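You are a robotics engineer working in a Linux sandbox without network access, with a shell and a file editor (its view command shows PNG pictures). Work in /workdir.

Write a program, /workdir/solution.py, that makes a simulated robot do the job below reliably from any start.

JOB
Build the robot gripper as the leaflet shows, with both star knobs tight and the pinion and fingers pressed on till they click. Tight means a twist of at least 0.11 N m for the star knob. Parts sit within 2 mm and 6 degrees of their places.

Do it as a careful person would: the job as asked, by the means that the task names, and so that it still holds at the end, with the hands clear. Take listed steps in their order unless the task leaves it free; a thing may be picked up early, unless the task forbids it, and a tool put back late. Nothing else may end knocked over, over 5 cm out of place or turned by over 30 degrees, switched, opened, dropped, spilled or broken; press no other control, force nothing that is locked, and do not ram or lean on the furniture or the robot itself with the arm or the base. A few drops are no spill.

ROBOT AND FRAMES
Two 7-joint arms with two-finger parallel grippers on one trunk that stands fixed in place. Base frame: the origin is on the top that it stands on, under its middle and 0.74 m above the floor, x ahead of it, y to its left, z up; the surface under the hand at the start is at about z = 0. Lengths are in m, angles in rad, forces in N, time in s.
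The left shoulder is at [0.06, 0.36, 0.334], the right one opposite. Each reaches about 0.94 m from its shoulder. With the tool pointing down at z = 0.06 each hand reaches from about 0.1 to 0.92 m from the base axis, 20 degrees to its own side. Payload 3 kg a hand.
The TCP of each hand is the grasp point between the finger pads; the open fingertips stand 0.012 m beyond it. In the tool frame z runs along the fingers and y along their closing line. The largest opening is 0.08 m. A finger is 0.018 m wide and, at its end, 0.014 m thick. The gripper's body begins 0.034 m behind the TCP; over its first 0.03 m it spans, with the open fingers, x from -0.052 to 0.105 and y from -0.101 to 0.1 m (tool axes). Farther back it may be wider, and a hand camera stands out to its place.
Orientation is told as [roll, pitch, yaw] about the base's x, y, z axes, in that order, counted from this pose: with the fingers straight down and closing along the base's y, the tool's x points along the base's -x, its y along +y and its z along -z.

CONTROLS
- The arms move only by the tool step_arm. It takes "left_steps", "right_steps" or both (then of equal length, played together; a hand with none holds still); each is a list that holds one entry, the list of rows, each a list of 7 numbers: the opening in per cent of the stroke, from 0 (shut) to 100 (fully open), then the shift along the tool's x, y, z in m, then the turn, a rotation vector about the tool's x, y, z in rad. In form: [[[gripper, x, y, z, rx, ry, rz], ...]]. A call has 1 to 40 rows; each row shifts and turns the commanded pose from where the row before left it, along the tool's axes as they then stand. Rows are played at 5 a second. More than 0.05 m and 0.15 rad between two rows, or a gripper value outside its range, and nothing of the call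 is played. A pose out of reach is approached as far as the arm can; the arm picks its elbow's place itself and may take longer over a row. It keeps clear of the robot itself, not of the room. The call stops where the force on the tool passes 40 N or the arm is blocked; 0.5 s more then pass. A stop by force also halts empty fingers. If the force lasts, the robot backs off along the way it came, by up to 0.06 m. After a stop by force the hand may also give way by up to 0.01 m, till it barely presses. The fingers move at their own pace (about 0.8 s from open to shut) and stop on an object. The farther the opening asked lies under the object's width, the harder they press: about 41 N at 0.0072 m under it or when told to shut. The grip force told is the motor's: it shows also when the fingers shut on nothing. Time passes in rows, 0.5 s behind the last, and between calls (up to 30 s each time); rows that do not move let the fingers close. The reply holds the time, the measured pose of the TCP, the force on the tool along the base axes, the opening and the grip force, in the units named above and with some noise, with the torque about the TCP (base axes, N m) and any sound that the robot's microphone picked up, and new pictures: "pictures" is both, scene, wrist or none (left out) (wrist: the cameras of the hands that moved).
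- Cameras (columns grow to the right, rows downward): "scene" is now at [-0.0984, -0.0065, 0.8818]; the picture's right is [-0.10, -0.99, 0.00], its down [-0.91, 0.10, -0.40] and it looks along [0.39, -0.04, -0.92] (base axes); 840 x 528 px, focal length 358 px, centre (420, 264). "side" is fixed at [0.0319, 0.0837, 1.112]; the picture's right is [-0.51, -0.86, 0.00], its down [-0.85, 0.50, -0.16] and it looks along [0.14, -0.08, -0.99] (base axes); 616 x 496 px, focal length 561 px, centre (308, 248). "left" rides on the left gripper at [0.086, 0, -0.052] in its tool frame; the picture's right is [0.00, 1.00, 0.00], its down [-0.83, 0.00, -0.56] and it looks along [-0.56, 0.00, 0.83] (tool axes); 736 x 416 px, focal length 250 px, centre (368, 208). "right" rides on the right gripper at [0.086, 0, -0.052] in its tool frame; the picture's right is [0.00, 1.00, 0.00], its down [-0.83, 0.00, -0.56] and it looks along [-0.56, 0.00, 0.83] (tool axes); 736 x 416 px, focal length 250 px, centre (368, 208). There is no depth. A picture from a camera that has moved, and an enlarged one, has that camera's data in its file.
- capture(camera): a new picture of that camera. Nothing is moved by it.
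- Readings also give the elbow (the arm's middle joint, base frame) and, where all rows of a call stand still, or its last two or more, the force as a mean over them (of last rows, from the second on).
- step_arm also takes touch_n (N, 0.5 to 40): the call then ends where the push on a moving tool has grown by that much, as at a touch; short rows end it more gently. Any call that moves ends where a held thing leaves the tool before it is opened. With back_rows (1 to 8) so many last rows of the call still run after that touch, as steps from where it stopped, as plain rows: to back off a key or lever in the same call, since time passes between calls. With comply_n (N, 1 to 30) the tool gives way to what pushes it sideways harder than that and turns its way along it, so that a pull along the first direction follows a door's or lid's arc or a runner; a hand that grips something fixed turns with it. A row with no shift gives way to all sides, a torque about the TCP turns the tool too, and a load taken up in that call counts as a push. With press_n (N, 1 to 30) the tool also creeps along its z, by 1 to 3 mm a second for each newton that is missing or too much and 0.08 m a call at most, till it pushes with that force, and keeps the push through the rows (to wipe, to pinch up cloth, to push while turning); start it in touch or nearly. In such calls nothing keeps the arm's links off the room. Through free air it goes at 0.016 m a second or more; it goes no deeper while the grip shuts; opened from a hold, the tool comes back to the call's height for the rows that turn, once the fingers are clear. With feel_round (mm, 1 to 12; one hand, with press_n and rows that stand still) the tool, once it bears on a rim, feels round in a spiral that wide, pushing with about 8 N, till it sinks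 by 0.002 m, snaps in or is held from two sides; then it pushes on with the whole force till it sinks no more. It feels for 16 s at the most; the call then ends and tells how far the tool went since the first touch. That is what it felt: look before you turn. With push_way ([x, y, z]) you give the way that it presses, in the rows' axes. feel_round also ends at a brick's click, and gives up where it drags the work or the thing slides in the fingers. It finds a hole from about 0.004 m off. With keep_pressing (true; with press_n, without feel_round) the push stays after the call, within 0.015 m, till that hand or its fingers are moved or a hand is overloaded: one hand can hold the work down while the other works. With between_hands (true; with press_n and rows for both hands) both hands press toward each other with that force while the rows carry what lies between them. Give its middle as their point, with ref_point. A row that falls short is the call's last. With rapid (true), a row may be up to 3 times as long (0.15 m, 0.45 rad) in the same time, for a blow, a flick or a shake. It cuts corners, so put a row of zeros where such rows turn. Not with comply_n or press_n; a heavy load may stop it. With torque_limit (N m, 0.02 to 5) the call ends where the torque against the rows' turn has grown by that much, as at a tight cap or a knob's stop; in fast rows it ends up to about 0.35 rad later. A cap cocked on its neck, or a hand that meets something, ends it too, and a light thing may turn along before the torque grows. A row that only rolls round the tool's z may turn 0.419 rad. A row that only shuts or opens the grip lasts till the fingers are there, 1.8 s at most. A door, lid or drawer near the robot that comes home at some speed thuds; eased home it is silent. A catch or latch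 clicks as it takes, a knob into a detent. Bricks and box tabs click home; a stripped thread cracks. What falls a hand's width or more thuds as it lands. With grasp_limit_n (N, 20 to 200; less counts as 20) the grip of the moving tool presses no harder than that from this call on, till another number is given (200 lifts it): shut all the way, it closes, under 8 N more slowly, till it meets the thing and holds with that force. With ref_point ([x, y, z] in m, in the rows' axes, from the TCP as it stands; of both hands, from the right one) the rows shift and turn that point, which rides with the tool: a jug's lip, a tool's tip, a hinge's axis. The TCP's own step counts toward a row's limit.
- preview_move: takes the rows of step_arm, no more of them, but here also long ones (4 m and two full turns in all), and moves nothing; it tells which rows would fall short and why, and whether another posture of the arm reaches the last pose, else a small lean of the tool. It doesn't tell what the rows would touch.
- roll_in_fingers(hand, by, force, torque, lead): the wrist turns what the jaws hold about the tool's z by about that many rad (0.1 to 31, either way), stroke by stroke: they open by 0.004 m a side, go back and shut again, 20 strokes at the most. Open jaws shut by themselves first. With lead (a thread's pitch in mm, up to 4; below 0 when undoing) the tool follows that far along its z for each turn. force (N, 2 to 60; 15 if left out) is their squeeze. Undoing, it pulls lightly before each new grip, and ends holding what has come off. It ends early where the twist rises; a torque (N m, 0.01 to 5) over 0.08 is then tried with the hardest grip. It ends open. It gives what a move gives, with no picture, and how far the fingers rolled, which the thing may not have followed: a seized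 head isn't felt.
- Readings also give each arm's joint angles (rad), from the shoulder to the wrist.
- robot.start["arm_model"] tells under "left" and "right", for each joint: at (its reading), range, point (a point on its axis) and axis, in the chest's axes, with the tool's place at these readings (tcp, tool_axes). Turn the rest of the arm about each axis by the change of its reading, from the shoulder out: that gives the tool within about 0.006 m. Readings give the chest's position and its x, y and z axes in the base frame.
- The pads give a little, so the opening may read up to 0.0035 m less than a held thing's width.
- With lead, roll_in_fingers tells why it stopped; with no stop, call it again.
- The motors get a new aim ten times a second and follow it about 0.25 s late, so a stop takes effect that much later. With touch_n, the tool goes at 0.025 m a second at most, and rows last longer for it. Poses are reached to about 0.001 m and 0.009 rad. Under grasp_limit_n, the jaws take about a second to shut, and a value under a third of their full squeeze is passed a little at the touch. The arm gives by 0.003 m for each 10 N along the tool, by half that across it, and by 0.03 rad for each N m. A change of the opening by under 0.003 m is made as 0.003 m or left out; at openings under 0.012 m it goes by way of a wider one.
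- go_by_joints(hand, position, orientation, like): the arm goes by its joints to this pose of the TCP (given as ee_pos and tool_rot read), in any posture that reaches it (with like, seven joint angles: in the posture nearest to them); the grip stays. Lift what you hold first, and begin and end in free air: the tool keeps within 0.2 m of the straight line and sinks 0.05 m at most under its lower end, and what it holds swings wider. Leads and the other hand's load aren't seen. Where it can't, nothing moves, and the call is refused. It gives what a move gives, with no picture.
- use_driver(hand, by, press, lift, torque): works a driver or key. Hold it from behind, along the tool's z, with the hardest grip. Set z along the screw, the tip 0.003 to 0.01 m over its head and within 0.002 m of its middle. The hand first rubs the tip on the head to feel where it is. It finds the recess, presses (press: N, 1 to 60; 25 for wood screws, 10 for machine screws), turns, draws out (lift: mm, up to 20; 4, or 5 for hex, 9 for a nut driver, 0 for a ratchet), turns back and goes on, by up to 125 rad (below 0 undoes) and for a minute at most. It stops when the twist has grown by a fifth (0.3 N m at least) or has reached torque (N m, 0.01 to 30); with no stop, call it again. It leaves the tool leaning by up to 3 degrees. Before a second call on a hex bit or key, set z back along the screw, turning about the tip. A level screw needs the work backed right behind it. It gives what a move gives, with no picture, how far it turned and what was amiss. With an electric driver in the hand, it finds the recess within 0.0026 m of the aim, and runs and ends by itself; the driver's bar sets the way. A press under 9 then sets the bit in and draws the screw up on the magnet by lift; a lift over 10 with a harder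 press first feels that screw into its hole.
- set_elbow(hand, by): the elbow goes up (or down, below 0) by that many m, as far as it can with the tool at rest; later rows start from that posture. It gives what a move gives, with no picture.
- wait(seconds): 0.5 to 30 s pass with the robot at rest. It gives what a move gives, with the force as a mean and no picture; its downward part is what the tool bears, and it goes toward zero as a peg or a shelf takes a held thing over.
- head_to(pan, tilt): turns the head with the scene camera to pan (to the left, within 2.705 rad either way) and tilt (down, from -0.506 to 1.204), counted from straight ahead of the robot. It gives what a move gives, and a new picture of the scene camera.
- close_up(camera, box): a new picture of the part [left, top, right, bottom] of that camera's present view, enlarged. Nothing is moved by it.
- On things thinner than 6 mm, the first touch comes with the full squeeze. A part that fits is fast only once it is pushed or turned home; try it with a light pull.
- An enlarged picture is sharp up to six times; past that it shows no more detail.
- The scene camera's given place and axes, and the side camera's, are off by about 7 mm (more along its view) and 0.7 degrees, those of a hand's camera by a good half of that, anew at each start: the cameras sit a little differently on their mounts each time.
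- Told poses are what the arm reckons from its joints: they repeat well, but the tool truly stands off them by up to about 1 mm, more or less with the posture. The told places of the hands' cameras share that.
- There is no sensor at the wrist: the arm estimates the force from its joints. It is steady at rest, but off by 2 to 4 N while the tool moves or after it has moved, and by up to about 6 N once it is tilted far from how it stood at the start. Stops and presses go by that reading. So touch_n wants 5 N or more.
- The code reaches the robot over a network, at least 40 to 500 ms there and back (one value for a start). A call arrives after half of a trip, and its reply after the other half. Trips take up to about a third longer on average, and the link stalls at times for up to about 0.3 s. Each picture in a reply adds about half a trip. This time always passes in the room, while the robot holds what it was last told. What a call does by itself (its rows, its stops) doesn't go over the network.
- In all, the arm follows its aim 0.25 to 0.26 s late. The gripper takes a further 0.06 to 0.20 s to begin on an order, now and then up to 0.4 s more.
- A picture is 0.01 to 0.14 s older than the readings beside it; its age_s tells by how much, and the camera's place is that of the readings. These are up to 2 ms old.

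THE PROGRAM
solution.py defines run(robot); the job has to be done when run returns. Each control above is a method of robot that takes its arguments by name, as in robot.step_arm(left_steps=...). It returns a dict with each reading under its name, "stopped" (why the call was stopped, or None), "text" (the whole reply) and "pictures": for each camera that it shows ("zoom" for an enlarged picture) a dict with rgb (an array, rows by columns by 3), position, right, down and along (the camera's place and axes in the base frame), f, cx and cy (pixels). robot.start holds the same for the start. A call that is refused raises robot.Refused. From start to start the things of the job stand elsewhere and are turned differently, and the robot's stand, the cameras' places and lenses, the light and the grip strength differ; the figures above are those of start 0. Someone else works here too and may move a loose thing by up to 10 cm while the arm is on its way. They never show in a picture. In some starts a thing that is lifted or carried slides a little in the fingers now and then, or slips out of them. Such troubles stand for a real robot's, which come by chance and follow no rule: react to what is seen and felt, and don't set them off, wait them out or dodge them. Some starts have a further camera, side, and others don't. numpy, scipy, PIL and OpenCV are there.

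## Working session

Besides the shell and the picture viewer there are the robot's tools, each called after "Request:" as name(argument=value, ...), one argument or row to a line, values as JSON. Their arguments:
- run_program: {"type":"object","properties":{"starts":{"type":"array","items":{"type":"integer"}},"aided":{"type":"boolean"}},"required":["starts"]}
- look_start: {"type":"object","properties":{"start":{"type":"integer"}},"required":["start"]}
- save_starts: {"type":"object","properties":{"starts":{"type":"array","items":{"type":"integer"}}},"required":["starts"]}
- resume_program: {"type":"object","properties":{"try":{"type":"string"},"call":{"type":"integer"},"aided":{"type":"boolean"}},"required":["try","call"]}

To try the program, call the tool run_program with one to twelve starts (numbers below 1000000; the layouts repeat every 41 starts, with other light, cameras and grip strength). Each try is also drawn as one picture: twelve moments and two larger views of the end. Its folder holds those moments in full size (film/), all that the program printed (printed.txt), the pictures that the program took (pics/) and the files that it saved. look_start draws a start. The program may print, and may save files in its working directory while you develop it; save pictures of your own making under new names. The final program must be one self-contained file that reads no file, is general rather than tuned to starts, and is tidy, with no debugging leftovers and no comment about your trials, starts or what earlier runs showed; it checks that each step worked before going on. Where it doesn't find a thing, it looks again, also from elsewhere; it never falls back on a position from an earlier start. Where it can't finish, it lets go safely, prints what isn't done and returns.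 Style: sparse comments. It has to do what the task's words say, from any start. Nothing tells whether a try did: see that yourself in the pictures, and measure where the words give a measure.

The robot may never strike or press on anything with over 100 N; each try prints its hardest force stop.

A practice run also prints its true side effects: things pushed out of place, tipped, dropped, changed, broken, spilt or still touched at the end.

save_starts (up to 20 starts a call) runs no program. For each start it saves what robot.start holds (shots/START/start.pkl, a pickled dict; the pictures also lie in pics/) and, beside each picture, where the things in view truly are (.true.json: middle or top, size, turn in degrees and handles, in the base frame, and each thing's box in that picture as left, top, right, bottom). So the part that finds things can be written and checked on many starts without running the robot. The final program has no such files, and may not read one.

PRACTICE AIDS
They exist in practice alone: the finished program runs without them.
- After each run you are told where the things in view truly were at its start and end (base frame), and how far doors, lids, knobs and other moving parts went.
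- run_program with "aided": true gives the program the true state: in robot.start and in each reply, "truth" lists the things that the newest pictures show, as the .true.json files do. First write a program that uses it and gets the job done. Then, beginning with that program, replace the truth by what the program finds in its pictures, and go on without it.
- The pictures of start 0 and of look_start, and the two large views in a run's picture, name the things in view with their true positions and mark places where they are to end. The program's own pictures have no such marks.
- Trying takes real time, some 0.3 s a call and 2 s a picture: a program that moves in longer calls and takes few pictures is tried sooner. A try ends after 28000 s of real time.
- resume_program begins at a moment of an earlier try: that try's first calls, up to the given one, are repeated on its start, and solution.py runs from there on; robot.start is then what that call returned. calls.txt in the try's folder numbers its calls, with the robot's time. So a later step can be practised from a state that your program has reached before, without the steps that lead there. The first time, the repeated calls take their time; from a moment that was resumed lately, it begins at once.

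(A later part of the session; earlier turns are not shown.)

```bash
cd /workdir; cat src/75_plan.py src/80_build.py src/90_run.py
```

```text
# ---------------------------------------------------------------- the leaflet's steps and the ways to do them

def from_above(x, y, z, width, yaws=(0,)):
    return [Grip(at(x, y, z, yaw) @ pose(R=DOWN), width * MM) for yaw in yaws]


# Each part's seat in the body's frame, and the step whose part carries it.
Step = namedtuple("Step", "kind seat parent", defaults=(0,))
STEPS = [Step("body", at()), Step("servo", at(-10, 0, 4)), Step("pinion", at(0, 0, 38)),
         Step("rack", at(0, -19, 30)), Step("rack", at(0, 19, 30, PI)),
         Step("spacer", at(64, 0, 30)), Step("spacer", at(-64, 0, 30)), Step("cover", at(0, 0, 48)),
         Step("knob", at(64, 0, 53)), Step("knob", at(-64, 0, 53)),
         Step("finger", at(30, 0, 54, PI), 3), Step("finger", at(-30, 0, 54), 4),
         Step("tip", at(30, 0, 86, PI), 10), Step("tip", at(-30, 0, 86), 11)]
KNOBS = [n for n, step in enumerate(STEPS) if step.kind == "knob"]

# Heights over the seat in mm: where the part meets the work, how far the hand lowers it, and below which it is in.
Fit = namedtuple("Fit", "grips meets lowest inside touch")
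FITS = {"servo": Fit(from_above(0, 0, 38, 20, (0, PI)), 27, 8.5, 11, 12),
        "pinion": Fit(from_above(0, 0, 13, 26.2, [PI / 16]), 8, -1, 4.5, 8),
        "rack": Fit(from_above(30, 0, 32.5, 7, (0, PI)), 16, -0.5, 2.5, 12),
        "spacer": Fit(from_above(0, 0, 20, 12), 30, 0.5, 3, 12),
        "cover": Fit(from_above(0, 0, 10, 56), 18, 0, 2.5, 12),
        "knob": Fit(from_above(0, 0, 17, 18.4), 7, 2, 6.5, 5),
        "finger": Fit(from_above(0, 0, 28.6, 14, (0, PI)), 12, -1, 8, 10),
        "tip": Fit(from_above(0, 0, 22, 20.6) + from_above(0, 0, 22, 14.7, [PI / 2]), 24, -1, 19, 12)}

# Where the shut fingertips press a part home.
THUMBS = {"servo": from_above(-8, 0, 45.4, 0, (0, PI)), "pinion": from_above(0, 0, 20.3, 0),
          "finger": from_above(0, 20, 28.3, 0, (PI / 2, -PI / 2)), "tip": from_above(0, 0, 40.3, 0, (0, PI / 2))}

# How one hand holds the cover while the other rolls the knob at its +x end to and fro.
HOLDS = [at(-66, 0, 50) @ pose(R=turn((0, -math.radians(tilt), 0)) @ rz(side) @ DOWN)
         for side, tilts in ((PI, (55, 65, 75)), (0, (25, 35, 45))) for tilt in tilts]
HOLD_LANE = 0.05
AWKWARD = 2.8
STROKE = PI / 2
ROLLS = np.linspace(0, STROKE, 4)

Way = namedtuple("Way", "cost arm grip seat q")
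Team = namedtuple("Team", "cost arm start q hold holder_q")


class Planner(Handler):
    def used_by(self, n):
        """The things that are off the table by step n."""
        return [t for t in self.things if t.kind in {s.kind for s in STEPS[:n]} - {STEPS[n].kind}]

    def way_in(self, n, T, arm, grip):
        """The best way for a hand with that grip down to a seat of a body at T, or None."""
        kind, spins, found = STEPS[n].kind, SPINS.get(STEPS[n].kind, 1), []
        space = self.space(arm, grip.width + 8 * MM, self.used_by(n))
        for spin in range(0, spins, math.ceil(spins / 8)):
            seat = STEPS[n].seat @ at(yaw=2 * PI * spin / spins)
            lane = space.lane(T @ seat @ grip.T, UP * (FITS[kind].meets + 50) * MM)
            stroke = FULL_STROKE
            if lane and kind == "knob":
                stroke = space.free_roll(nearest(arm.hand, T @ seat @ grip.T, lane[1])[0])
            if lane and stroke > 2:
                found.append(Way(lane[0] + 0.4 * (FULL_STROKE - stroke) + self.effort(arm, lane[1]), arm, grip, seat, lane[1]))
        return min(found, key=lambda way: way.cost, default=None)

    def ways_in(self, n, T, grips):
        return [way for way in (self.way_in(n, T, arm, grip) for arm in self.arms for grip in grips) if way]

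    def team(self, n, T):
        """The best way for one hand to roll a knob of a body at T while the other holds the far end, or None."""
        end, skip, options, teams = at(yaw=PI * (STEPS[n].seat[0, 3] < 0)), self.used_by(n), [], []
        for arm in (arm for arm in self.arms if (T @ end)[1, 0] * np.sign(FOOT[arm.hand][1]) > 0.2):
            space = self.space(arm, 0.03, skip)
            for start in (end @ at(64, 0, 71, yaw) @ pose(R=DOWN) for yaw in np.arange(12) * PI / 6):
                path = [lifted(T @ start, RISE)] + [T @ start @ at(yaw=a) for a in ROLLS]
                stance = space.tool_room(path).min() > 6 * MM and space.stance(path)
                options += [(*stance, arm, start, path)] if stance else []
        for cost, q, arm, start, path in sorted(options, key=lambda o: o[0]):
            if any(team.cost < cost + 0.5 for team in teams):
                break
            Q = [p for S, a in zip(path, (0, *ROLLS)) for p in nearest(arm.hand, S, q + a * np.eye(7)[6])]
            beside = [balls.reshape(-1, 4) for balls in arm_balls(arm.hand, np.array(Q), hand_balls(0.03))]
            space = self.space(self.other(arm), 0.075, skip, beside)
            lanes = [(space.lane(T @ end @ H, -HOLD_LANE * (T @ end @ H)[:3, 2]), end @ H) for H in HOLDS]
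            teams += [Team(cost + lane[0], arm, start, q, hold, lane[1]) for lane, hold in lanes if lane]
        return min((team for team in teams if team.cost < AWKWARD), key=lambda team: team.cost, default=None)

    def site_cost(self, T):
        """How awkward the worst of the remaining steps is with the body at T; None if one can't be done."""
        worst = 0.0
        for n in range(len(self.body.members), len(STEPS)):
            costs = [way.cost for way in self.ways_in(n, T, FITS[STEPS[n].kind].grips)]
            if not costs:
                return None
            worst = max(worst, min(costs))
        for n in KNOBS[max(len(self.body.members) - 1 - KNOBS[0], 0):]:
            team = self.team(n, T)
            if not team and len(self.body.members) > KNOBS[0]:
                return None
            worst = max(worst, team.cost if team else 2 * AWKWARD)
        return worst

    def good_site(self, T):
        cost = self.site_cost(T)
        return cost if cost is not None and cost < AWKWARD else None

    def move_body(self):
        if len(self.body.members) > 10 or not self.shift(self.body, self.site_cost):
            raise Trouble("there is no way to bring the body to a better place")

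    def prospect(self, thing, choices, T):
        """The cost of going on with a thing once it lies at T, or None."""
        if T[2, 2] < 0.98:
            choices = [(2, arm, grip) for grip in regrips(thing.kind, T) if grip.rest[2, 2] > T[2, 2] + 0.3
                       for arm in self.arms]
        return min((pick.cost for pick in self.picks(thing, T, choices, 2)), default=None)

    def make_room(self, thing, prospect):
        """Looks closer at a thing that no hand gets to, draws it out of its corner, or moves a neighbour away."""
        for arm in self.hover(thing.middle, 0.12, 1) if thing.source else ():
            self.calibrate(arm) if not arm.calibrated else self.identify(arm, thing)
            return self.glance(arm)
        probe_ball = np.array([[*thing.middle[:2], 0.05, 0.0]])
        cornered = min(self.space(arm, 0.0, self.things).gap(probe_ball) for arm in self.arms) < 0.11
        if cornered and self.drag(thing, prospect):
            return None
        gaps = {t: clearance(t.boxes(), thing.middle) for t in self.things if t not in (thing, self.body)}
        for other in sorted((t for t in gaps if gaps[t] < 0.13), key=gaps.get):
            if self.shift(other, lambda T: 0.0 if dist(T[:3, 3], thing.middle) > 0.15 else None):
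                return None
        if clearance(self.body.boxes(), thing.middle) > 0.13:
            raise Trouble(f"no hand gets to the {thing.kind}")
        return self.move_body()

    def fetch(self, n):
        """Takes a part for step n in a grip that suits its seat, and gives the arm that has it."""
        kind = STEPS[n].kind
        for _ in range(10):
            choices = [way[:3] for way in self.ways_in(n, self.body.T, FITS[kind].grips)]
            things = self.loose(kind)
            things = [t for t in things if t.T[2, 3] > 0.025] or [t for t in things if t.merit > 0.45] or things
            picks = [pick for t in things if t.upright for pick in self.picks(t, t.T, choices)]
            if not choices:
                self.move_body()
            elif not things:
                self.seek(kind)
            elif picks:
                pick = min(picks, key=lambda p: p.cost)
                if self.take(pick):
                    return pick.arm
            elif not any(self.shift(t, partial(self.prospect, t, choices)) for t in things):
                thing = max(things, key=lambda t: t.source is not None)
                self.make_room(thing, partial(self.prospect, thing, choices))
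        raise Trouble(f"no way was found to take a {kind}")


# ---------------------------------------------------------------- building

PECKS = [(0, 0), (1.2, 0), (-1.2, 0), (0, 1.2), (0, -1.2), (2.4, 0), (-2.4, 0)]
CLICKING = ("pinion", "finger")
LOOSE = ("rack", "spacer", "cover")
PITCH = 0.8


class Builder(Planner):
    def __init__(self, robot):
        super().__init__(robot)
        self.clicks, self.slides = 0, 0

    def find_body(self, near=None):
        if not self.loose("body"):
            self.search("body", near)
        found = max(self.loose("body"), key=lambda t: t.merit)
        self.body = self.body or found
        self.body.T, self.body.source = found.T, found.source
        self.things = [t for t in self.things if t is not found] + [self.body]

    def prepare(self):
        """Finds the kit, and sees to it that the body stands where both hands can work on it."""
        if not self.body:
            self.survey()
            self.find_body()
        self.calibrate(min(self.arms, key=lambda arm: dist(FOOT[arm.hand], self.body.middle)))
        for _ in range(3):
            cost = self.site_cost(self.body.T)
            say("site", self.body.middle, round(heading(self.body.T), 2), cost)  #DEV
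            if cost is None:
                self.move_body()
            elif cost < AWKWARD or not self.shift(self.body, self.good_site):
                break
        for arm in self.arms:
            self.calibrate(arm)

    def see_body(self, arm):
        """Measures the body anew, and gives the picture; it has to be about where the hand was sent for."""
        before = self.body.T
        view = self.identify(arm, self.body)
        moved = offset(before, self.body.T)
        if dist(moved[:3]) > 0.02 or dist(moved[3:]) > 0.3:
            raise Trouble("the body has moved")
        return view

    def measure(self, view, n, ranges):
        """Where a picture shows the part of step n, in the body's frame, and how well."""
        body, screens = self.body, view.screens
        kind, seat = body.members[n]
        view.screens = screens + [(SHAPES[k], body.T @ S) for m, (k, S) in enumerate(body.members) if m != n]
        T, quality = locate(view, SHAPES[kind], body.T @ seat, ranges, 2 * np.array(ranges))
        snap("member_" + kind, view, [(SHAPES[kind], T)])  #DEV
        note("  member", kind, round(quality, 2), mm(offset(body.T @ STEPS[n].seat, T)))  #DEV
        view.screens = screens
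        return inv(body.T) @ T, quality

    def line_up(self, arm, n):
        """Brings a held part just over its seat, and gives the seat."""
        body, (kind, _, parent) = self.body, STEPS[n]
        way = self.way_in(n, body.T, arm, arm.grip)
        if not way:
            raise Trouble(f"the {arm.hand} hand can't get to the {kind}'s seat")
        self.engage(arm, way.q)
        steep, seat = self.see_body(arm), way.seat
        if parent:
            S, quality = self.measure(steep, parent, (0.004, 0.002, 0, 0, 0, 0))
            S = S if quality > 0.25 else body.members[parent][1]
            seat = pose((S - STEPS[parent].seat)[:3, 3] * [1, 1, 0]) @ seat
        if arm.settle(lifted(body.T @ seat, (FITS[kind].meets + 5) * MM) @ inv(arm.hold), 0.005, touch_n=12)["stopped"]:
            raise Trouble(f"the {kind} met something over its seat")
        if self.has_slid(arm) and self.slides < 2:
            self.slides += 1
            raise Trouble(f"the {kind} slid in the jaws")
        if kind != "cover":
            low = arm.look(body.points(), 0.0)
            body.T, _ = triangulate(steep, low, body.shape, body.T, body.spin)
            snap("near_" + kind, low, [(body.shape, body.T)])  #DEV
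        return seat

    def sink(self, arm, seat):
        """Lowers the held part into its seat; where it catches, tries again a little to the side."""
        kind = arm.load.kind
        fit, goal = FITS[kind], self.body.T @ seat @ inv(arm.hold)
        for x, y in PECKS:
            aim = goal @ at(x, y)
            arm.settle(lifted(aim, (fit.meets + 2) * MM))
            arm.glide(lifted(aim, fit.lowest * MM), np.clip(fit.meets / 16, 0.7, 1.5) * MM, touch_n=fit.touch)
            note("  in", kind, x, y, mm(offset(self.body.T @ seat, arm.T @ arm.hold)), arm.read("contact_force"))  #DEV
            if arm.T[2, 3] - goal[2, 3] < fit.inside * MM:
                return
        raise Trouble(f"the {kind} doesn't go in")

    def press(self, arm, kind):
        """Presses harder and harder till the part clicks, or once if it isn't one that does."""
        for force in (14, 22, 30) if kind in CLICKING else (16,):
            arm.play([arm.aim] * 9, press_n=force)
            note("  press", kind, force, mm(arm.T[2, 3]), arm.read("contact_force"), arm.width)  #DEV
            if self.link.clicks > self.clicks:
                break
        arm.ease()

    def wind(self, arm, n):
        """Starts a knob on its thread, bearing lightly on it."""
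        arm.glide(lifted(arm.aim, -1.5 * MM))
        arm.roll(self.space(arm, 0.027, self.used_by(n)).free_roll(arm.q))

    def mount(self, n):
        kind, self.clicks = STEPS[n].kind, self.link.clicks
        arm = self.fetch(n)
        try:
            seat = self.line_up(arm, n)
            self.sink(arm, seat)
        except Lost as lost:
            # A part that slips out right over its seat may have fallen in.
            seat = STEPS[n].seat
            if lost.kind != kind or dist(lost.place[:2], (self.body.T @ seat @ arm.grip.T)[:2, 3]) > 0.006:
                raise
        self.body.set_member(n, kind, lifted(seat, 4.5 * MM * (kind == "knob")))
        held, arm.load, self.slides = arm.load, None, 0
        if held and kind == "knob":
            self.wind(arm, n)
        elif held and kind in CLICKING + ("tip",):
            self.press(arm, kind)
        self.let_go(arm, 8 * MM)
        arm.rise(RISE)

    def inspect(self, n, limit):
        """Tells whether the part of step n lies less than limit over its seat, looking from elsewhere if need be."""
        body, (kind, seat, _) = self.body, STEPS[n]
        P, seen = put(body.T @ seat, SHAPES[kind].middle), None
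        spin = {"spacer": 0, "knob": PI / 6, "pinion": 0.1}.get(kind, 0.03)
        along, aside = (0.006, 0.002) if kind == "rack" else (0.002, max(limit, 0.003))
        near = [arm for arm in self.arms if dist(arm.T[:3, 3], P + UP * RISE) < 0.06]
        for arm in itertools.chain(near, self.hover(P, 0.1, 2)):
            S, quality = self.measure(self.identify(arm, body), n, (along, 0.002, 0.005, 0, 0, spin))
            seen = S if quality > 0.25 else seen
            if quality > 0.25 and S[2, 3] - seat[2, 3] < limit and dist(S[:2, 3], seat[:2, 3]) < aside:
                if kind == "knob":
                    body.set_member(n, kind, pose((*seat[:2, 3], S[2, 3]), S[:3, :3]))
                return True
        if n == len(body.members) - 1 and (seen is None or kind in LOOSE):
            body.drop_member()
            self.things += [] if seen is None else [Thing(kind, body.T @ seen)]
            raise Lost(f"the {kind} isn't in its seat", kind, P * [1, 1, 0] if seen is None else None)
        return False

    def go_over(self, n, grips):
        """Brings an empty hand over a seat, and gives its way and its picture of the body."""
        ways = self.ways_in(n, self.body.T, grips)
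        if not ways:
            self.move_body()
            raise Trouble(f"no hand got to the {STEPS[n].kind}")
        way = min(ways, key=lambda way: way.cost)
        way.arm.jaws(0.027)
        self.engage(way.arm, way.q)
        return way, self.see_body(way.arm)

    def thumb(self, n):
        """Presses a part home with the shut fingertips, and tells whether they went all the way down."""
        kind, height = STEPS[n].kind, 1.0
        (_, arm, grip, seat, _), _ = self.go_over(n, THUMBS[kind])
        arm.shut(0.0)
        goal = self.body.T @ pose(self.body.members[n][1][:3, 3], seat[:3, :3]) @ grip.T
        if not arm.glide(lifted(goal, FITS[kind].inside * MM + 0.004), 0.005, touch_n=12)["stopped"]:
            arm.glide(lifted(goal, -4 * MM), 0.001, touch_n=8)
            self.press(arm, kind)
            if kind in CLICKING and self.link.clicks == self.clicks:
                arm.glide(lifted(arm.T, -0.016), 0.0015, touch_n=39)
            height = arm.T[2, 3] - goal[2, 3]
            note("  thumb", kind, mm(height))  #DEV
        arm.rise(RISE)
        arm.jaws(0.04)
        return self.link.clicks > self.clicks if kind in CLICKING else height < 1.5 * MM

    def fit(self, n):
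        """Does step n, or what is left of it, and checks it."""
        kind = STEPS[n].kind
        if len(self.body.members) == n:
            self.mount(n)
        if kind in CLICKING:
            home = self.inspect(n, 8 * MM) and self.link.clicks > self.clicks
        else:
            home = self.inspect(n, (8 if kind == "knob" else 2.2) * MM)
        if not home and not (kind in THUMBS and self.thumb(n) and self.inspect(n, 8 * MM)):
            raise Trouble(f"the {kind} doesn't go home")

    def twist(self, arm, start, force, torque):
        """Rolls a knob by one stroke from that pose of the hand, and tells whether the twist rose to the torque."""
        if arm.settle(start, 0.028)["stopped"]:
            raise Trouble("the jaws don't get round the knob")
        reply = self.link.call("roll_in_fingers", hand=arm.hand, by=STROKE, force=force, torque=torque, lead=PITCH)
        note("  twist", force, torque, mm(offset(start, arm.T)), np.round(arm.q, 2), [(t["centre"][2], t["yaw"]) for t in _S["truth"] if t["name"] in ("star knob", "gripper body") and t["centre"][2] > 0.02])  #DEV
        arm.aim = arm.T
        arm.jaws(0.028)
        return "rose to the torque" in reply["text"]

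    def screw_down(self, arm, n, start):
        """Runs a knob down, then tells whether the hardest grip feels it tight too, or turns it no further."""
        seat = STEPS[n].seat
        height, headings = self.body.members[n][1][2, 3] - seat[2, 3], []
        for k in range(40):
            if self.twist(arm, lifted(start, max(height - k * PITCH * MM * STROKE / (2 * PI), 0)), 15, 0.14):
                break
        self.body.set_member(n, "knob", seat)
        for _ in range(5):
            if self.twist(arm, start, 60, 0.17):
                return True
            arm.glide(lifted(arm.aim, 0.018))
            view = arm.look(put(self.body.T @ seat, SHAPES["knob"].corners), 0.012)
            S, quality = self.measure(view, n, (0.001, 0.001, 0.003, 0, 0, PI / 6))
            headings.append(heading(S) if quality > 0.25 else math.nan)
            if len(headings) > 1 and abs(wrap(headings[-1] - headings[-2], PI / 3)) < 0.12:
                return True
        return False

    def tighten(self, n):
        """Screws a knob down while the other hand keeps the body from turning."""
        body, team = self.body, self.team(n, self.body.T)
        if not team:
            self.move_body()
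            raise Trouble("the hands didn't get to the knob together")
        arm, holder = team.arm, self.other(team.arm)
        arm.jaws(0.028)
        holder.jaws(0.075)
        self.engage(arm, team.q)
        self.see_body(arm)
        self.travel(holder, team.holder_q)
        if holder.glide(body.T @ team.hold, 0.005, touch_n=12)["stopped"] or not holder.shut(0.056):
            raise Trouble("the other hand doesn't get hold of the cover")
        steep = self.see_body(arm)
        if arm.glide(lifted(body.T @ team.start, 0.018), 0.005, touch_n=12)["stopped"]:
            raise Trouble("something is in the way over the knob")
        body.T, _ = triangulate(steep, arm.look(body.points(), 0.0), body.shape, body.T, body.spin)
        tight = self.screw_down(arm, n, body.T @ team.start)
        arm.rise(RISE)
        holder.jaws(0.075)
        holder.glide(nudge(holder.aim, (0, 0, -HOLD_LANE, 0, 0, 0)))
        if not tight or not self.inspect(n, 2 * MM):
            raise Trouble("the knob doesn't come down tight on the cover")


# ---------------------------------------------------------------- the whole job

MISHAPS = (Trouble, ValueError, ArithmeticError, IndexError, cv2.error)


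class Job(Builder):
    def back_off(self):
        """Opens the jaws that carry nothing, and lifts the hands out of the work."""
        for arm in self.arms:
            arm.aim = arm.T
            if not arm.load and arm.opening == 0:
                arm.jaws(arm.width + 0.008)
            load = filling(arm.load.boxes(arm.hold) if arm.load else [])
            if arm.T[2, 3] < 0.2 and self.space(arm, arm.width, load=load).tool_room(arm.T) < 0.02:
                arm.rise(RISE)

    def recover(self, trouble):
        place = getattr(trouble, "place", None)
        self.back_off()
        if self.body and self.body not in self.things + [arm.load for arm in self.arms]:
            self.find_body(place)
        elif place is not None:
            self.seek(trouble.kind, place)
        elif self.body:
            self.glance(min(self.arms, key=lambda arm: arm.T[2, 3]), clutter=True)
        for arm in self.arms:
            if arm.load:
                self.put_aside(arm)

    def persist(self, step, attempts=14):
        """Tries a step till it works, and gives the last trouble if it never does."""
        trouble = None
        for arm in self.arms:
            arm.barred = []
        for _ in range(attempts):
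            try:
                if trouble:
                    self.recover(trouble)
                step()
                return None
            except MISHAPS as mishap:
                trouble = mishap
                dump(self, "trouble")  #DEV
                say("TROUBLE", repr(mishap), "" if isinstance(mishap, Trouble) else __import__("traceback").format_exc())  #DEV
        return trouble

    def withdraw(self):
        """Leaves both hands empty and away from the work."""
        self.back_off()
        for arm in self.arms:
            if arm.load:
                self.put_aside(arm)
        for arm in sorted(self.arms, key=lambda arm: -arm.T[2, 3]):
            self.park(arm)

    def set_down_here(self):
        for arm in self.arms:
            if arm.load:
                self.lower(arm)

    def tasks(self):
        found = [("finding the kit", self.prepare)]
        for n, step in enumerate(STEPS[1:], 1):
            found.append((f"fitting a {step.kind}", partial(self.fit, n)))
            if step.kind == "knob":
                found.append(("tightening a knob", partial(self.tighten, n)))
        return found


def run(robot):
    job = Job(robot)
    tasks = job.tasks()
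    tasks = resumed(job, tasks)  #DEV
    for k, (name, step) in enumerate(tasks):
        checkpoint(job, name, len(tasks) - k)  #DEV
        trouble = job.persist(step)
        if trouble:
            print(f"Stopped, since {trouble}. Not done: {', '.join(name for name, _ in tasks[k:])}.")
            break
    else:
        print("The gripper is built.")
    if job.persist(job.withdraw, 2):
        job.persist(job.set_down_here, 1)
        print("The arms could not be parked.")
```

```bash
cd /workdir; cat src/15_parts.py src/25_find.py
```

```text
def body_shape():
    s = Shape(1.5).add(block(-74, 74, -28, 28, 1.3, 30, r=7))
    s.add(block(-30.3, 10.3, -10.3, 10.3, 3.6, 30, -1.2), hole=True)
    s.add(block(-48.4, -38.9, -10.3, 10.3, 30, 35, 1.2)).add(block(21.9, 48.4, -10.3, 10.3, 30, 35, 1.2))
    for F in (at(), at(yaw=PI)):
        s.add(block(-52, 52, 24.27, 28, 30, 37, 1.2), frame=F).add(block(48.3, 52, -24.3, 24.3, 30, 37, 1.2), frame=F)
        s.add(lathe(64, 0, [(2.5, 30), (2.5, 58.5), (1.5, 60)], 16), frame=F, mute=(1, 2))
    return s.done()


def servo_shape():
    s = Shape().add(block(-20, 20, -10, 10, 0.6, 33.1, 0.6, 1.5)).add(block(-27, 27, -9, 9, 26, 28, r=2.2))
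    s.add(lathe(10, 0, [(6.1, 33), (6.1, 33.9)]), mute=(0,))
    s.add(lathe(10, 0, [(3, 34), (3, 40), (2.12, 40.9)], 24), mute=(0,))
    s.add(block(-20.1, 20.1, -10.1, 10.1, 11.6, 24.7, r=1.5), solid=False, ribs=False)
    for x, y in itertools.product((-24.05, 24.05), (-5, 5)):
        s.add(lathe(x, y, [(1.92, 28), (1.92, 28.05)], 16), solid=False, mute=(0,), ribs=False)
    return s.done()


def pinion_shape():
    def tooth(root, waist, tip, z):
        half = np.array([[13.3, tip, z], [11.65, waist, z], [10.1, root, z]])
        return np.vstack([half, half[::-1] * [1, -1, 1]])

    s = Shape().add(lathe(0, 0, [(10.1, 0), (10.1, 8)]), mute=(0,), ribs=False)
    s.add(lathe(0, 0, [(3.06, 0), (3.06, 8)]), hole=True, mute=(0,), ribs=False)
    for k in range(16):
        s.add([tooth(1.19, 1.14, 0.35, 0), tooth(1.19, 1.14, 0.35, 6.4), tooth(0.39, 0.39, 0.15, 8)],
              frame=at(yaw=k * PI / 8), mute=(1,))
    return s.done()


def rack_shape():
    def tooth(root, tip, z):
        return np.array([[tip, 8.25, z], [-tip, 8.25, z], [-root, 5.1, z], [root, 5.1, z]])

    s = Shape().add(block(-36, 36, -5.1, 5.1, 0.5, 17)).add(block(24, 36, -3.5, 3.5, 17, 23.9))
    s.add(block(25.5, 34.5, -3.5, 3.5, 23.9, 35.9, 1.1))
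    for k in range(14):
        s.add([tooth(1.9, 0.44, 0.5), tooth(1.9, 0.44, 15.6), tooth(0.66, 0.1, 17.2)],
              frame=at((k - 6.5) * 1.5 * PI), mute=(1,))
    return s.done()


def spacer_shape():
    s = Shape().add(lathe(0, 0, [(6, 0.45), (6, 17.7), (5.7, 18)], 48), mute=(1,))
    return s.add(lathe(0, 0, [(2.85, 0), (2.85, 17.16), (3.69, 18)]), hole=True, mute=(0,), ribs=False).done()


def cover_shape():
    s = Shape(1.5).add(block(-74, 74, -28, 28, 0.05, 5, r=7))
    for F in (at(), at(yaw=PI)):
        s.add(lathe(64, 0, [(2.84, 0), (2.84, 4.2), (3.65, 5)], 24), hole=True, ribs=False, mute=(0,), frame=F)
        s.add(block(10.5, 49.6, -23, -15.1, 0, 5, -0.84), hole=True, mute=(0,), frame=F)
    return s.done()


def knob_shape():
    def star(valley, flank, spread, peak, z):
        a = (np.arange(6)[:, None] * PI / 3 + [-PI / 6, -spread, 0, spread]).ravel()
        r = np.tile([valley, flank, peak, flank], 6)
        return np.c_[r * np.cos(a), r * np.sin(a), z + 0 * a]

    s = Shape().add([star(8.48, 9.23, 0.315, 10.49, 4.2), star(8.48, 9.23, 0.315, 10.49, 12.4),
                     star(8.3, 9.43, 0.258, 9.83, 13)], solid=False, mute=(1,))
    s.add(lathe(0, 0, [(8.2, 4.2), (8.2, 12.95)], 12), mute=(0, 1), ribs=False)
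    s.add(lathe(0, 0, [(6, 0), (6, 4.2)], 12), mute=(0, 1), ribs=False)
    return s.add(lathe(0, 0, [(2.8, 0), (2.8, 12.43), (3.37, 13)]), hole=True, mute=(0,), ribs=False).done()


def finger_shape():
    s = Shape().add(block(-8.5, 8.5, -8, 26.5, 0, 16, 0.8)).add(block(-4, 4, -7, 7, 16, 56, 1.4))
    socket = pose((0, 19 * MM, 0), turn((0, PI, 0)))
    return s.add(block(-4.62, 4.62, -3.63, 3.63, -12, 0, -1.04), hole=True, frame=socket).done()


def tip_shape():
    s = Shape().add(block(-7.33, 7.33, -10.3, 10.3, 0, 28, 1.45, 2.6))
    return s.add(block(-4.2, 4.2, -7.2, 7.2, -24, 0, -1.0), hole=True, frame=pose(R=turn((0, PI, 0)))).done()


SHAPES = {"body": body_shape(), "servo": servo_shape(), "pinion": pinion_shape(), "rack": rack_shape(),
          "spacer": spacer_shape(), "cover": cover_shape(), "knob": knob_shape(), "finger": finger_shape(),
          "tip": tip_shape()}

JAW = (Shape(3).add([rect(-9.3, 9.3, 0.2, 16, -4.5), rect(-9.3, 9.3, 0.2, 14.5, 12.3)])
       .add([rect(-10, 10, 10, 29, -40), rect(-10, 10, 14, 28, -20), rect(-9.3, 9.3, 8, 16, -4.5)]).done())
BULK = {"body": [(-74, 74, -28, 28, 0, 37), (61.5, 66.5, -2.5, 2.5, 37, 60), (-66.5, -61.5, -2.5, 2.5, 37, 60)],
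        "servo": [(-27, 27, -10, 10, 0, 34), (7, 13, -3, 3, 34, 41)],
        "pinion": [(-12.5, 12.5, -12.5, 12.5, 0, 8)],
        "rack": [(-36, 36, -5.1, 8.3, 0, 17), (24, 36, -3.5, 3.5, 17, 36)],
        "spacer": [(-6, 6, -6, 6, 0, 18)],
        "cover": [(-74, 74, -28, 28, 0, 5)],
        "knob": [(-10, 10, -10, 10, 0, 13)],
        "finger": [(-8.5, 8.5, -8, 26.5, 0, 16), (-4, 4, -7, 7, 16, 56)],
        "tip": [(-7.4, 7.4, -10.3, 10.3, 0, 28)]}
SPINS = {"pinion": 16, "spacer": 16, "knob": 6, "tip": 2, "cover": 2}
SIDES = {"servo": (Y, -Y, X, -X, -Z), "pinion": (X + Y / 5, -Z), "rack": (Y, -Y, -Z), "spacer": (X,), "knob": (Y, -Z),
         "finger": (X, -X, Y, -Y), "tip": (X, Y, -Z)}


def grounded(shape, T, height=0.0):
    """T, raised or lowered till the shape's lowest corner is at that height."""
    return lifted(T, height - put(T, shape.corners)[:, 2].min())


def rests(kind):
    """The poses in which a part can lie on the table, upright first."""
    shape, bulk = SHAPES[kind], np.array(BULK[kind]).reshape(-1, 3, 2) * MM
    centre = np.average(bulk.mean(2), 0, np.diff(bulk).prod((1, 2)))
    hull = planes(shape.corners)
    feet = centre - (hull[:, :3] @ centre + hull[:, 3])[:, None] * hull[:, :3]
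    stable = hull[(feet @ hull[:, :3].T + hull[:, 3]).max(1) < 1e-6]
    found = [at(z=12), at()] if kind == "cover" else [at()]
    for side in SIDES.get(kind, ()):
        *down, height = stable[(stable[:, :3] @ side).argmin()]
        found.append(pose(-height * UP, Rotation.align_vectors([-UP], [down])[0].as_matrix()))
    return found


RESTS = {kind: rests(kind) for kind in SHAPES}


# ---------------------------------------------------------------- finding things by colour and outline

PAINT = {"body": "grey pale", "servo": "grey", "pinion": "yellow", "rack": "blue", "spacer": "grey", "cover": "green",
         "knob": "grey", "finger": "orange", "tip": "red"}


def tints(view):
    L = np.log(cv2.GaussianBlur(view.rgb.astype(np.float32), (0, 0), 1.0) + 6)
    return np.dstack([L[..., 0] - L[..., 1], L[..., 2] - L[..., 1], L.mean(2)])


def table_tone(view):
    """The tint of the table between the arms."""
    P = np.array(list(itertools.product(np.linspace(0.15, 0.35, 30), np.linspace(-0.2, 0.2, 30), [0])))
    return np.median(sample(tints(view), view.project(P)), 0)


def sample(image, uv):
    h, w = image.shape[:2]
    return image[np.clip(uv[..., 1] + 0.5, 0, h - 1).astype(int), np.clip(uv[..., 0] + 0.5, 0, w - 1).astype(int)]


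def colours(view, tone):
    """Masks of the colours in a picture, judged against the table."""
    F = tints(view)
    some = F[::4, ::4].reshape(-1, 3)
    for radius in (0.08, 0.05, 0.04):
        near = some[np.linalg.norm(some[:, :2] - tone[:2], axis=1) < radius]
        tone = np.median(near, 0) if len(near) > 500 else tone
    u, v, light = np.moveaxis(F - tone, 2, 0)
    wood = (np.hypot(u - 0.01, v + 0.01) < 0.075) & (light > -1.0)
    card = ~wood & (v < -0.04) & (v > -0.4) & (u > 0.04) & (u < 0.26)
    grey = (v > 0.09) & (u > -0.35) & (u < 0.6 * v - 0.06) | (light < -1.2) & (np.abs(u) < 0.3)
    return {"wood": wood, "card": card, "brown": wood | card, "dark": light < -0.7, "dim": light < -0.1,
            "odd": (np.hypot(u, v) > 0.15) | (light < -1.0), "grey": grey, "pale": grey & (light > -0.5),
            "yellow": (v < -0.55) & (u < 0.25) & (u > -0.2), "orange": (v < -0.4) & (u > 0.25),
            "red": (u > 0.65) & (v > -0.25), "green": (u < -0.5) & (v < 0.15), "blue": (u < -0.32) & (v > 0.45)}


def disc(radius):
    return cv2.getStructuringElement(cv2.MORPH_ELLIPSE, (2 * round(radius) + 1,) * 2)


def silhouette(view, shape, T, size, corner=0, k=1.0):
    mask = np.zeros(size, np.uint8)
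    for lump in shape.lumps:
        uv = np.clip((view.project(put(T, lump)) - corner + 0.5) * k - 0.5, -4000, 4000)
        cv2.fillConvexPoly(mask, cv2.convexHull(np.round(uv * 16).astype(np.int32)), 1, cv2.LINE_8, 4)
    return mask


def islands(view, mask, wood, least, most, shore):
    """The patches of the mask that lie on the table and whose area is in that range, with their places."""
    px = float(view.scale(view.ground(view.size / 2)))
    mask = cv2.morphologyEx(mask.astype(np.uint8), cv2.MORPH_CLOSE, disc(min(1.5 * MM * px, 10)))
    _, labels, stats, middles = cv2.connectedComponentsWithStats(mask)
    for n, (area, middle) in enumerate(zip(stats[1:, 4], middles[1:]), 1):
        P = view.ground(middle, 0.01)
        px = float(view.scale(P))
        if least < area / px ** 2 < most and -0.08 < P[0] < 0.72 and dist(P, view.eye) < 1.3:
            patch = (labels == n).astype(np.uint8)
            inner, outer = (cv2.dilate(patch, np.ones((2 * round(r * px) + 1,) * 2)) for r in (0.004, 0.009))
            if wood[outer > inner].sum() > shore * (outer > inner).sum():
                yield patch, P


def guesses(view, patch, P, shape, ways, spins):
    """(overlap, index of the resting way, pose) for the poses whose outline best covers the patch."""
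    px = float(view.scale(P))
    k = min(1.0, 24 / (shape.radius * px))
    pad = round(2.6 * shape.radius * px)
    x, y, w, h = cv2.boundingRect(patch)
    field = cv2.resize(np.pad(patch[y:y + h, x:x + w], pad).astype(np.float32), None, fx=k, fy=k,
                       interpolation=cv2.INTER_AREA)
    found = []
    for n, rest in enumerate(ways):
        period = 2 * PI / (spins if abs(rest[2, 2]) > 0.999 else 1)
        for yaw in np.arange(0, period - 0.01, PI / 12):
            T = pose(R=rz(yaw)) @ rest
            middle = put(T, shape.middle)
            T[:3, 3] += view.ground(view.project(P), middle[2]) - middle
            corner = view.project(P) - pad / 2
            stamp = silhouette(view, shape, T, (round(pad * k),) * 2, corner, k).astype(np.float32)
            _, common, _, place = cv2.minMaxLoc(cv2.GaussianBlur(cv2.matchTemplate(field, stamp, cv2.TM_CCORR), (3, 3), 0))
            shift = np.array(place) / k + [x - pad, y - pad] - corner
            T[:3, 3] += view.ground(view.project(P) + shift, middle[2]) - put(T, shape.middle)
            found.append((common / (field.sum() + stamp.sum() - common), n, T))
    return sorted(found, key=lambda g: -g[0])


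def slide(view, shape, T, reach, spin, sink=0.0003, keep=3):
    """Fits a thing that lies on the table."""
    frame = pose(put(T, shape.middle))
    L = inv(frame) @ T
    found, quality = locate(view, merged([(shape, L)]), frame, (reach, reach, 0, 0, 0, spin),
                            (0.01, 0.01, sink, 0, 0, 2 * spin), max(0.5 * MM, reach / 12), keep)
    return found @ L, quality


def triangulate(steep, low, shape, T, spin):
    """Betters a pose found in a steep view by a second view from low down."""
    frame = pose(put(T, shape.middle))
    L = inv(frame) @ T
    shape = merged([(shape, L)])
    near, quality = locate(low, shape, frame, (0.002, 0.002, 0, 0, 0, 0), (0.003, 0.003, 0, 0, 0, spin))
    if quality < 0.15:
        return T, quality
    found = [Match(steep, shape, frame, 0.2 * MM), Match(low, shape, near, 0.2 * MM)]
    x = solve(lambda y: np.concatenate([m.errors(nudge(frame, y)) for m in found]),
              np.concatenate([m.weight / m.weight.sum() * 20 for m in found]), np.zeros(6),
              (0.01, 0.01, 0.001, 0, 0, spin), 0.002)
    note("  low", round(quality, 2), mm(offset(frame, near)), "joint", mm(x))  #DEV
    return nudge(frame, x) @ L, quality


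def spot(view, masks, kind, shape=None):
    """(merit, pose) for each part of that kind in the picture, the best first."""
    paints = [masks[paint] for paint in PAINT[kind].split()] if shape is None else [~masks["wood"]]
    shape = shape or SHAPES[kind]
    sizes = np.sort(shape.high - shape.low)
    # Bare metal mirrors the table, so a spacer's patch shows only a bit of it.
    shiny = kind == "spacer"
    limits = (sizes[0] * sizes[1] * (0.08 if shiny else 0.4), sizes[1] * sizes[2] * (1.5 if shiny else 4.5),
              0.65 if shiny else 0.35)
    found = []
    for patch, P in (island for mask in paints for island in islands(view, mask, masks["wood"], *limits)):
        dark, dim = (masks[shade][patch > 0].mean() for shade in ("dark", "dim"))
        if {"servo": dark < 0.45, "knob": dim < 0.6, "spacer": dark > 0.45}.get(kind):
            continue
        options = guesses(view, patch, P, shape, RESTS[kind], 48 if shiny else SPINS.get(kind, 1))
        tried, fits = [], []
        for overlap, n, T in options:
            angles = [dist(offset(T, S)[3:]) for m, S in tried if m == n]
            if shiny:
                skip = any(not 0.3 < a < PI - 0.3 for a in angles)
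            else:
                skip = overlap < max(0.45, options[0][0] - 0.15) or len(angles) == 3 or min(angles, default=1) < 0.3
            if not skip:
                tried.append((n, T))
                spin = 0.3 * n if shiny else min(0.2, 1.2 * PI / SPINS.get(kind, 1))
                T, quality = slide(view, shape, T, 0.007 if shiny else 0.002 + shape.radius / 20, spin, keep=2)
                in_view = view.shows(view.project(put(T, shape.P))).mean()
                fits.append((quality * in_view ** 2 * (1 if shiny else min(1, overlap / 0.8)) * (1 if n else 1.1), T))
                note("      guess", kind, np.round(P[:2], 3), n, round(float(overlap), 2), round(quality, 2)) if VERBOSE else None  #DEV
        found += sorted(fits, key=lambda f: -f[0])[:1]
    found.sort(key=lambda f: -f[0])
    middles = [put(T, shape.middle) for _, T in found]
    return [f for k, f in enumerate(found) if all(dist(middles[k], P) > 0.008 for P in middles[:k])]


def strays(view, masks, kind, known):
    """The pixels of each patch of a part's colour that these (shape, pose) don't account for."""
    mask = {"servo": masks["dark"] & ~masks["brown"], "knob": masks["grey"] & masks["dim"]}.get(kind, masks[PAINT[kind]])
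    mask, px = mask.astype(np.uint8), float(view.scale(view.ground(view.size / 2, 0.05)))
    for shape, T in known:
        mask[cv2.dilate(silhouette(view, shape, T, mask.shape), disc(MM * px)) > 0] = 0
    count, labels = cv2.connectedComponents(cv2.morphologyEx(mask, cv2.MORPH_OPEN, disc(2 * MM * px)))
    patches = [np.argwhere(labels == n)[::5, ::-1] for n in range(1, count)]
    return [uv for uv in patches if 80 * MM ** 2 < 5 * len(uv) / px ** 2 < 5 * SHAPES[kind].radius ** 2]


def pairs(a, b, across, n):
    """Points on both sides of the line from a to b."""
    return np.stack([np.linspace(a, b, n) + s * np.array(across) for s in (-1, 1)], 1)


def leaflet_marks(d):
    lines = [pairs((0, -200, 0), (0, 200, 0), (-d, 0, 0), 40)]
    lines += [pairs((4, s * 210, 11), (30, s * 210, 82), (0, s * d, 0), 5) for s in (1, -1)]
    face = pairs((8, -200, 22), (8, 200, 22), (0, 0, 0), 20)
    return [(np.vstack(lines), "grey", "wood", 1.0), (face, "wood", "wood", -1.0)]


def carton_marks(d):
    ring = np.stack([lathe(27, 0, [(54.5 + s * d, 140)], 24)[0] for s in (-1, 1)], 1)
    foot = [pairs((-95, s * 105, 0), (95, s * 105, 0), (0, s * d, 0), 10) for s in (1, -1)]
    foot += [pairs((-105, -95, 0), (-105, 95, 0), (-d, 0, 0), 10)]
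    return [(ring, "orange", "brown", 1.0), (np.vstack(foot), "card", "wood", 0.5)]


def probe(view, masks, marks, middle, reach, step):
    """The score and (x, y, heading) of the best place within reach for a thing whose colour changes at the marks."""
    xs, ys, yaws = (c + np.linspace(-r, r, 2 * math.ceil(r / s) + 1) for c, r, s in zip(middle, reach, step))
    places = np.array(list(itertools.product(xs, ys, [0])))
    scores = np.zeros((len(yaws), len(places)))
    for score, yaw in zip(scores, yaws):
        for points, inner, outer, weight in marks:
            uv = view.project(places[:, None, None] + points * MM @ rz(yaw).T)
            hit = sample(masks[inner], uv[:, :, 0]) & sample(masks[outer], uv[:, :, 1]) & view.shows(uv).all(2)
            score += weight * hit.mean(1)
    k, n = np.nonzero(scores > scores.max() - 0.012)
    return scores.max(), np.median(np.c_[places[n, :2], yaws[k]], 0)


class Bulky:
    """A leaflet on its stand, or the stack of cartons."""

    def __init__(self, kind, place):
        self.kind, self.T, self.source = kind, pose((*place[:2], 0), rz(place[2])), None
        self.marks = leaflet_marks if kind == "leaflet" else carton_marks

    def boxes(self):
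        if self.kind == "carton":
            return [box(self.T, -112, 112, -112, 112, 0, 140)]
        return [box(self.T @ pose(R=turn((0, 0.35, 0))), 0, 60, -210, 210, 0, 282), box(self.T, 97, 193, -210, 210, 0, 265)]

    def refit(self, view, masks):
        score, place = probe(view, masks, self.marks(3), (*self.T[:2, 3], heading(self.T)), (0.02, 0.02, 0.06),
                             (0.002, 0.004, 0.01))
        note("  refit", self.kind, round(score, 2), mm(place - (*self.T[:2, 3], heading(self.T))))  #DEV
        if score > 0.15:
            self.T, self.source = pose((*place[:2], 0), rz(place[2])), view


def bulky_things(view, masks):
    """(score, thing) for the leaflets and cartons in a wide picture."""
    found = []
    for kind, marks, step in (("leaflet", leaflet_marks, (0.01, 0.02, 0.05)), ("carton", carton_marks, (0.015, 0.015, 0.1))):
        for y in np.arange(-1.0, 1.1, 0.25):
            score, place = probe(view, masks, marks(9), (0.47, y, 0), (0.16, 0.13, 0.2), step)
            if score > 0.35:
                found.append((score, Bulky(kind, place)))
    return found
```

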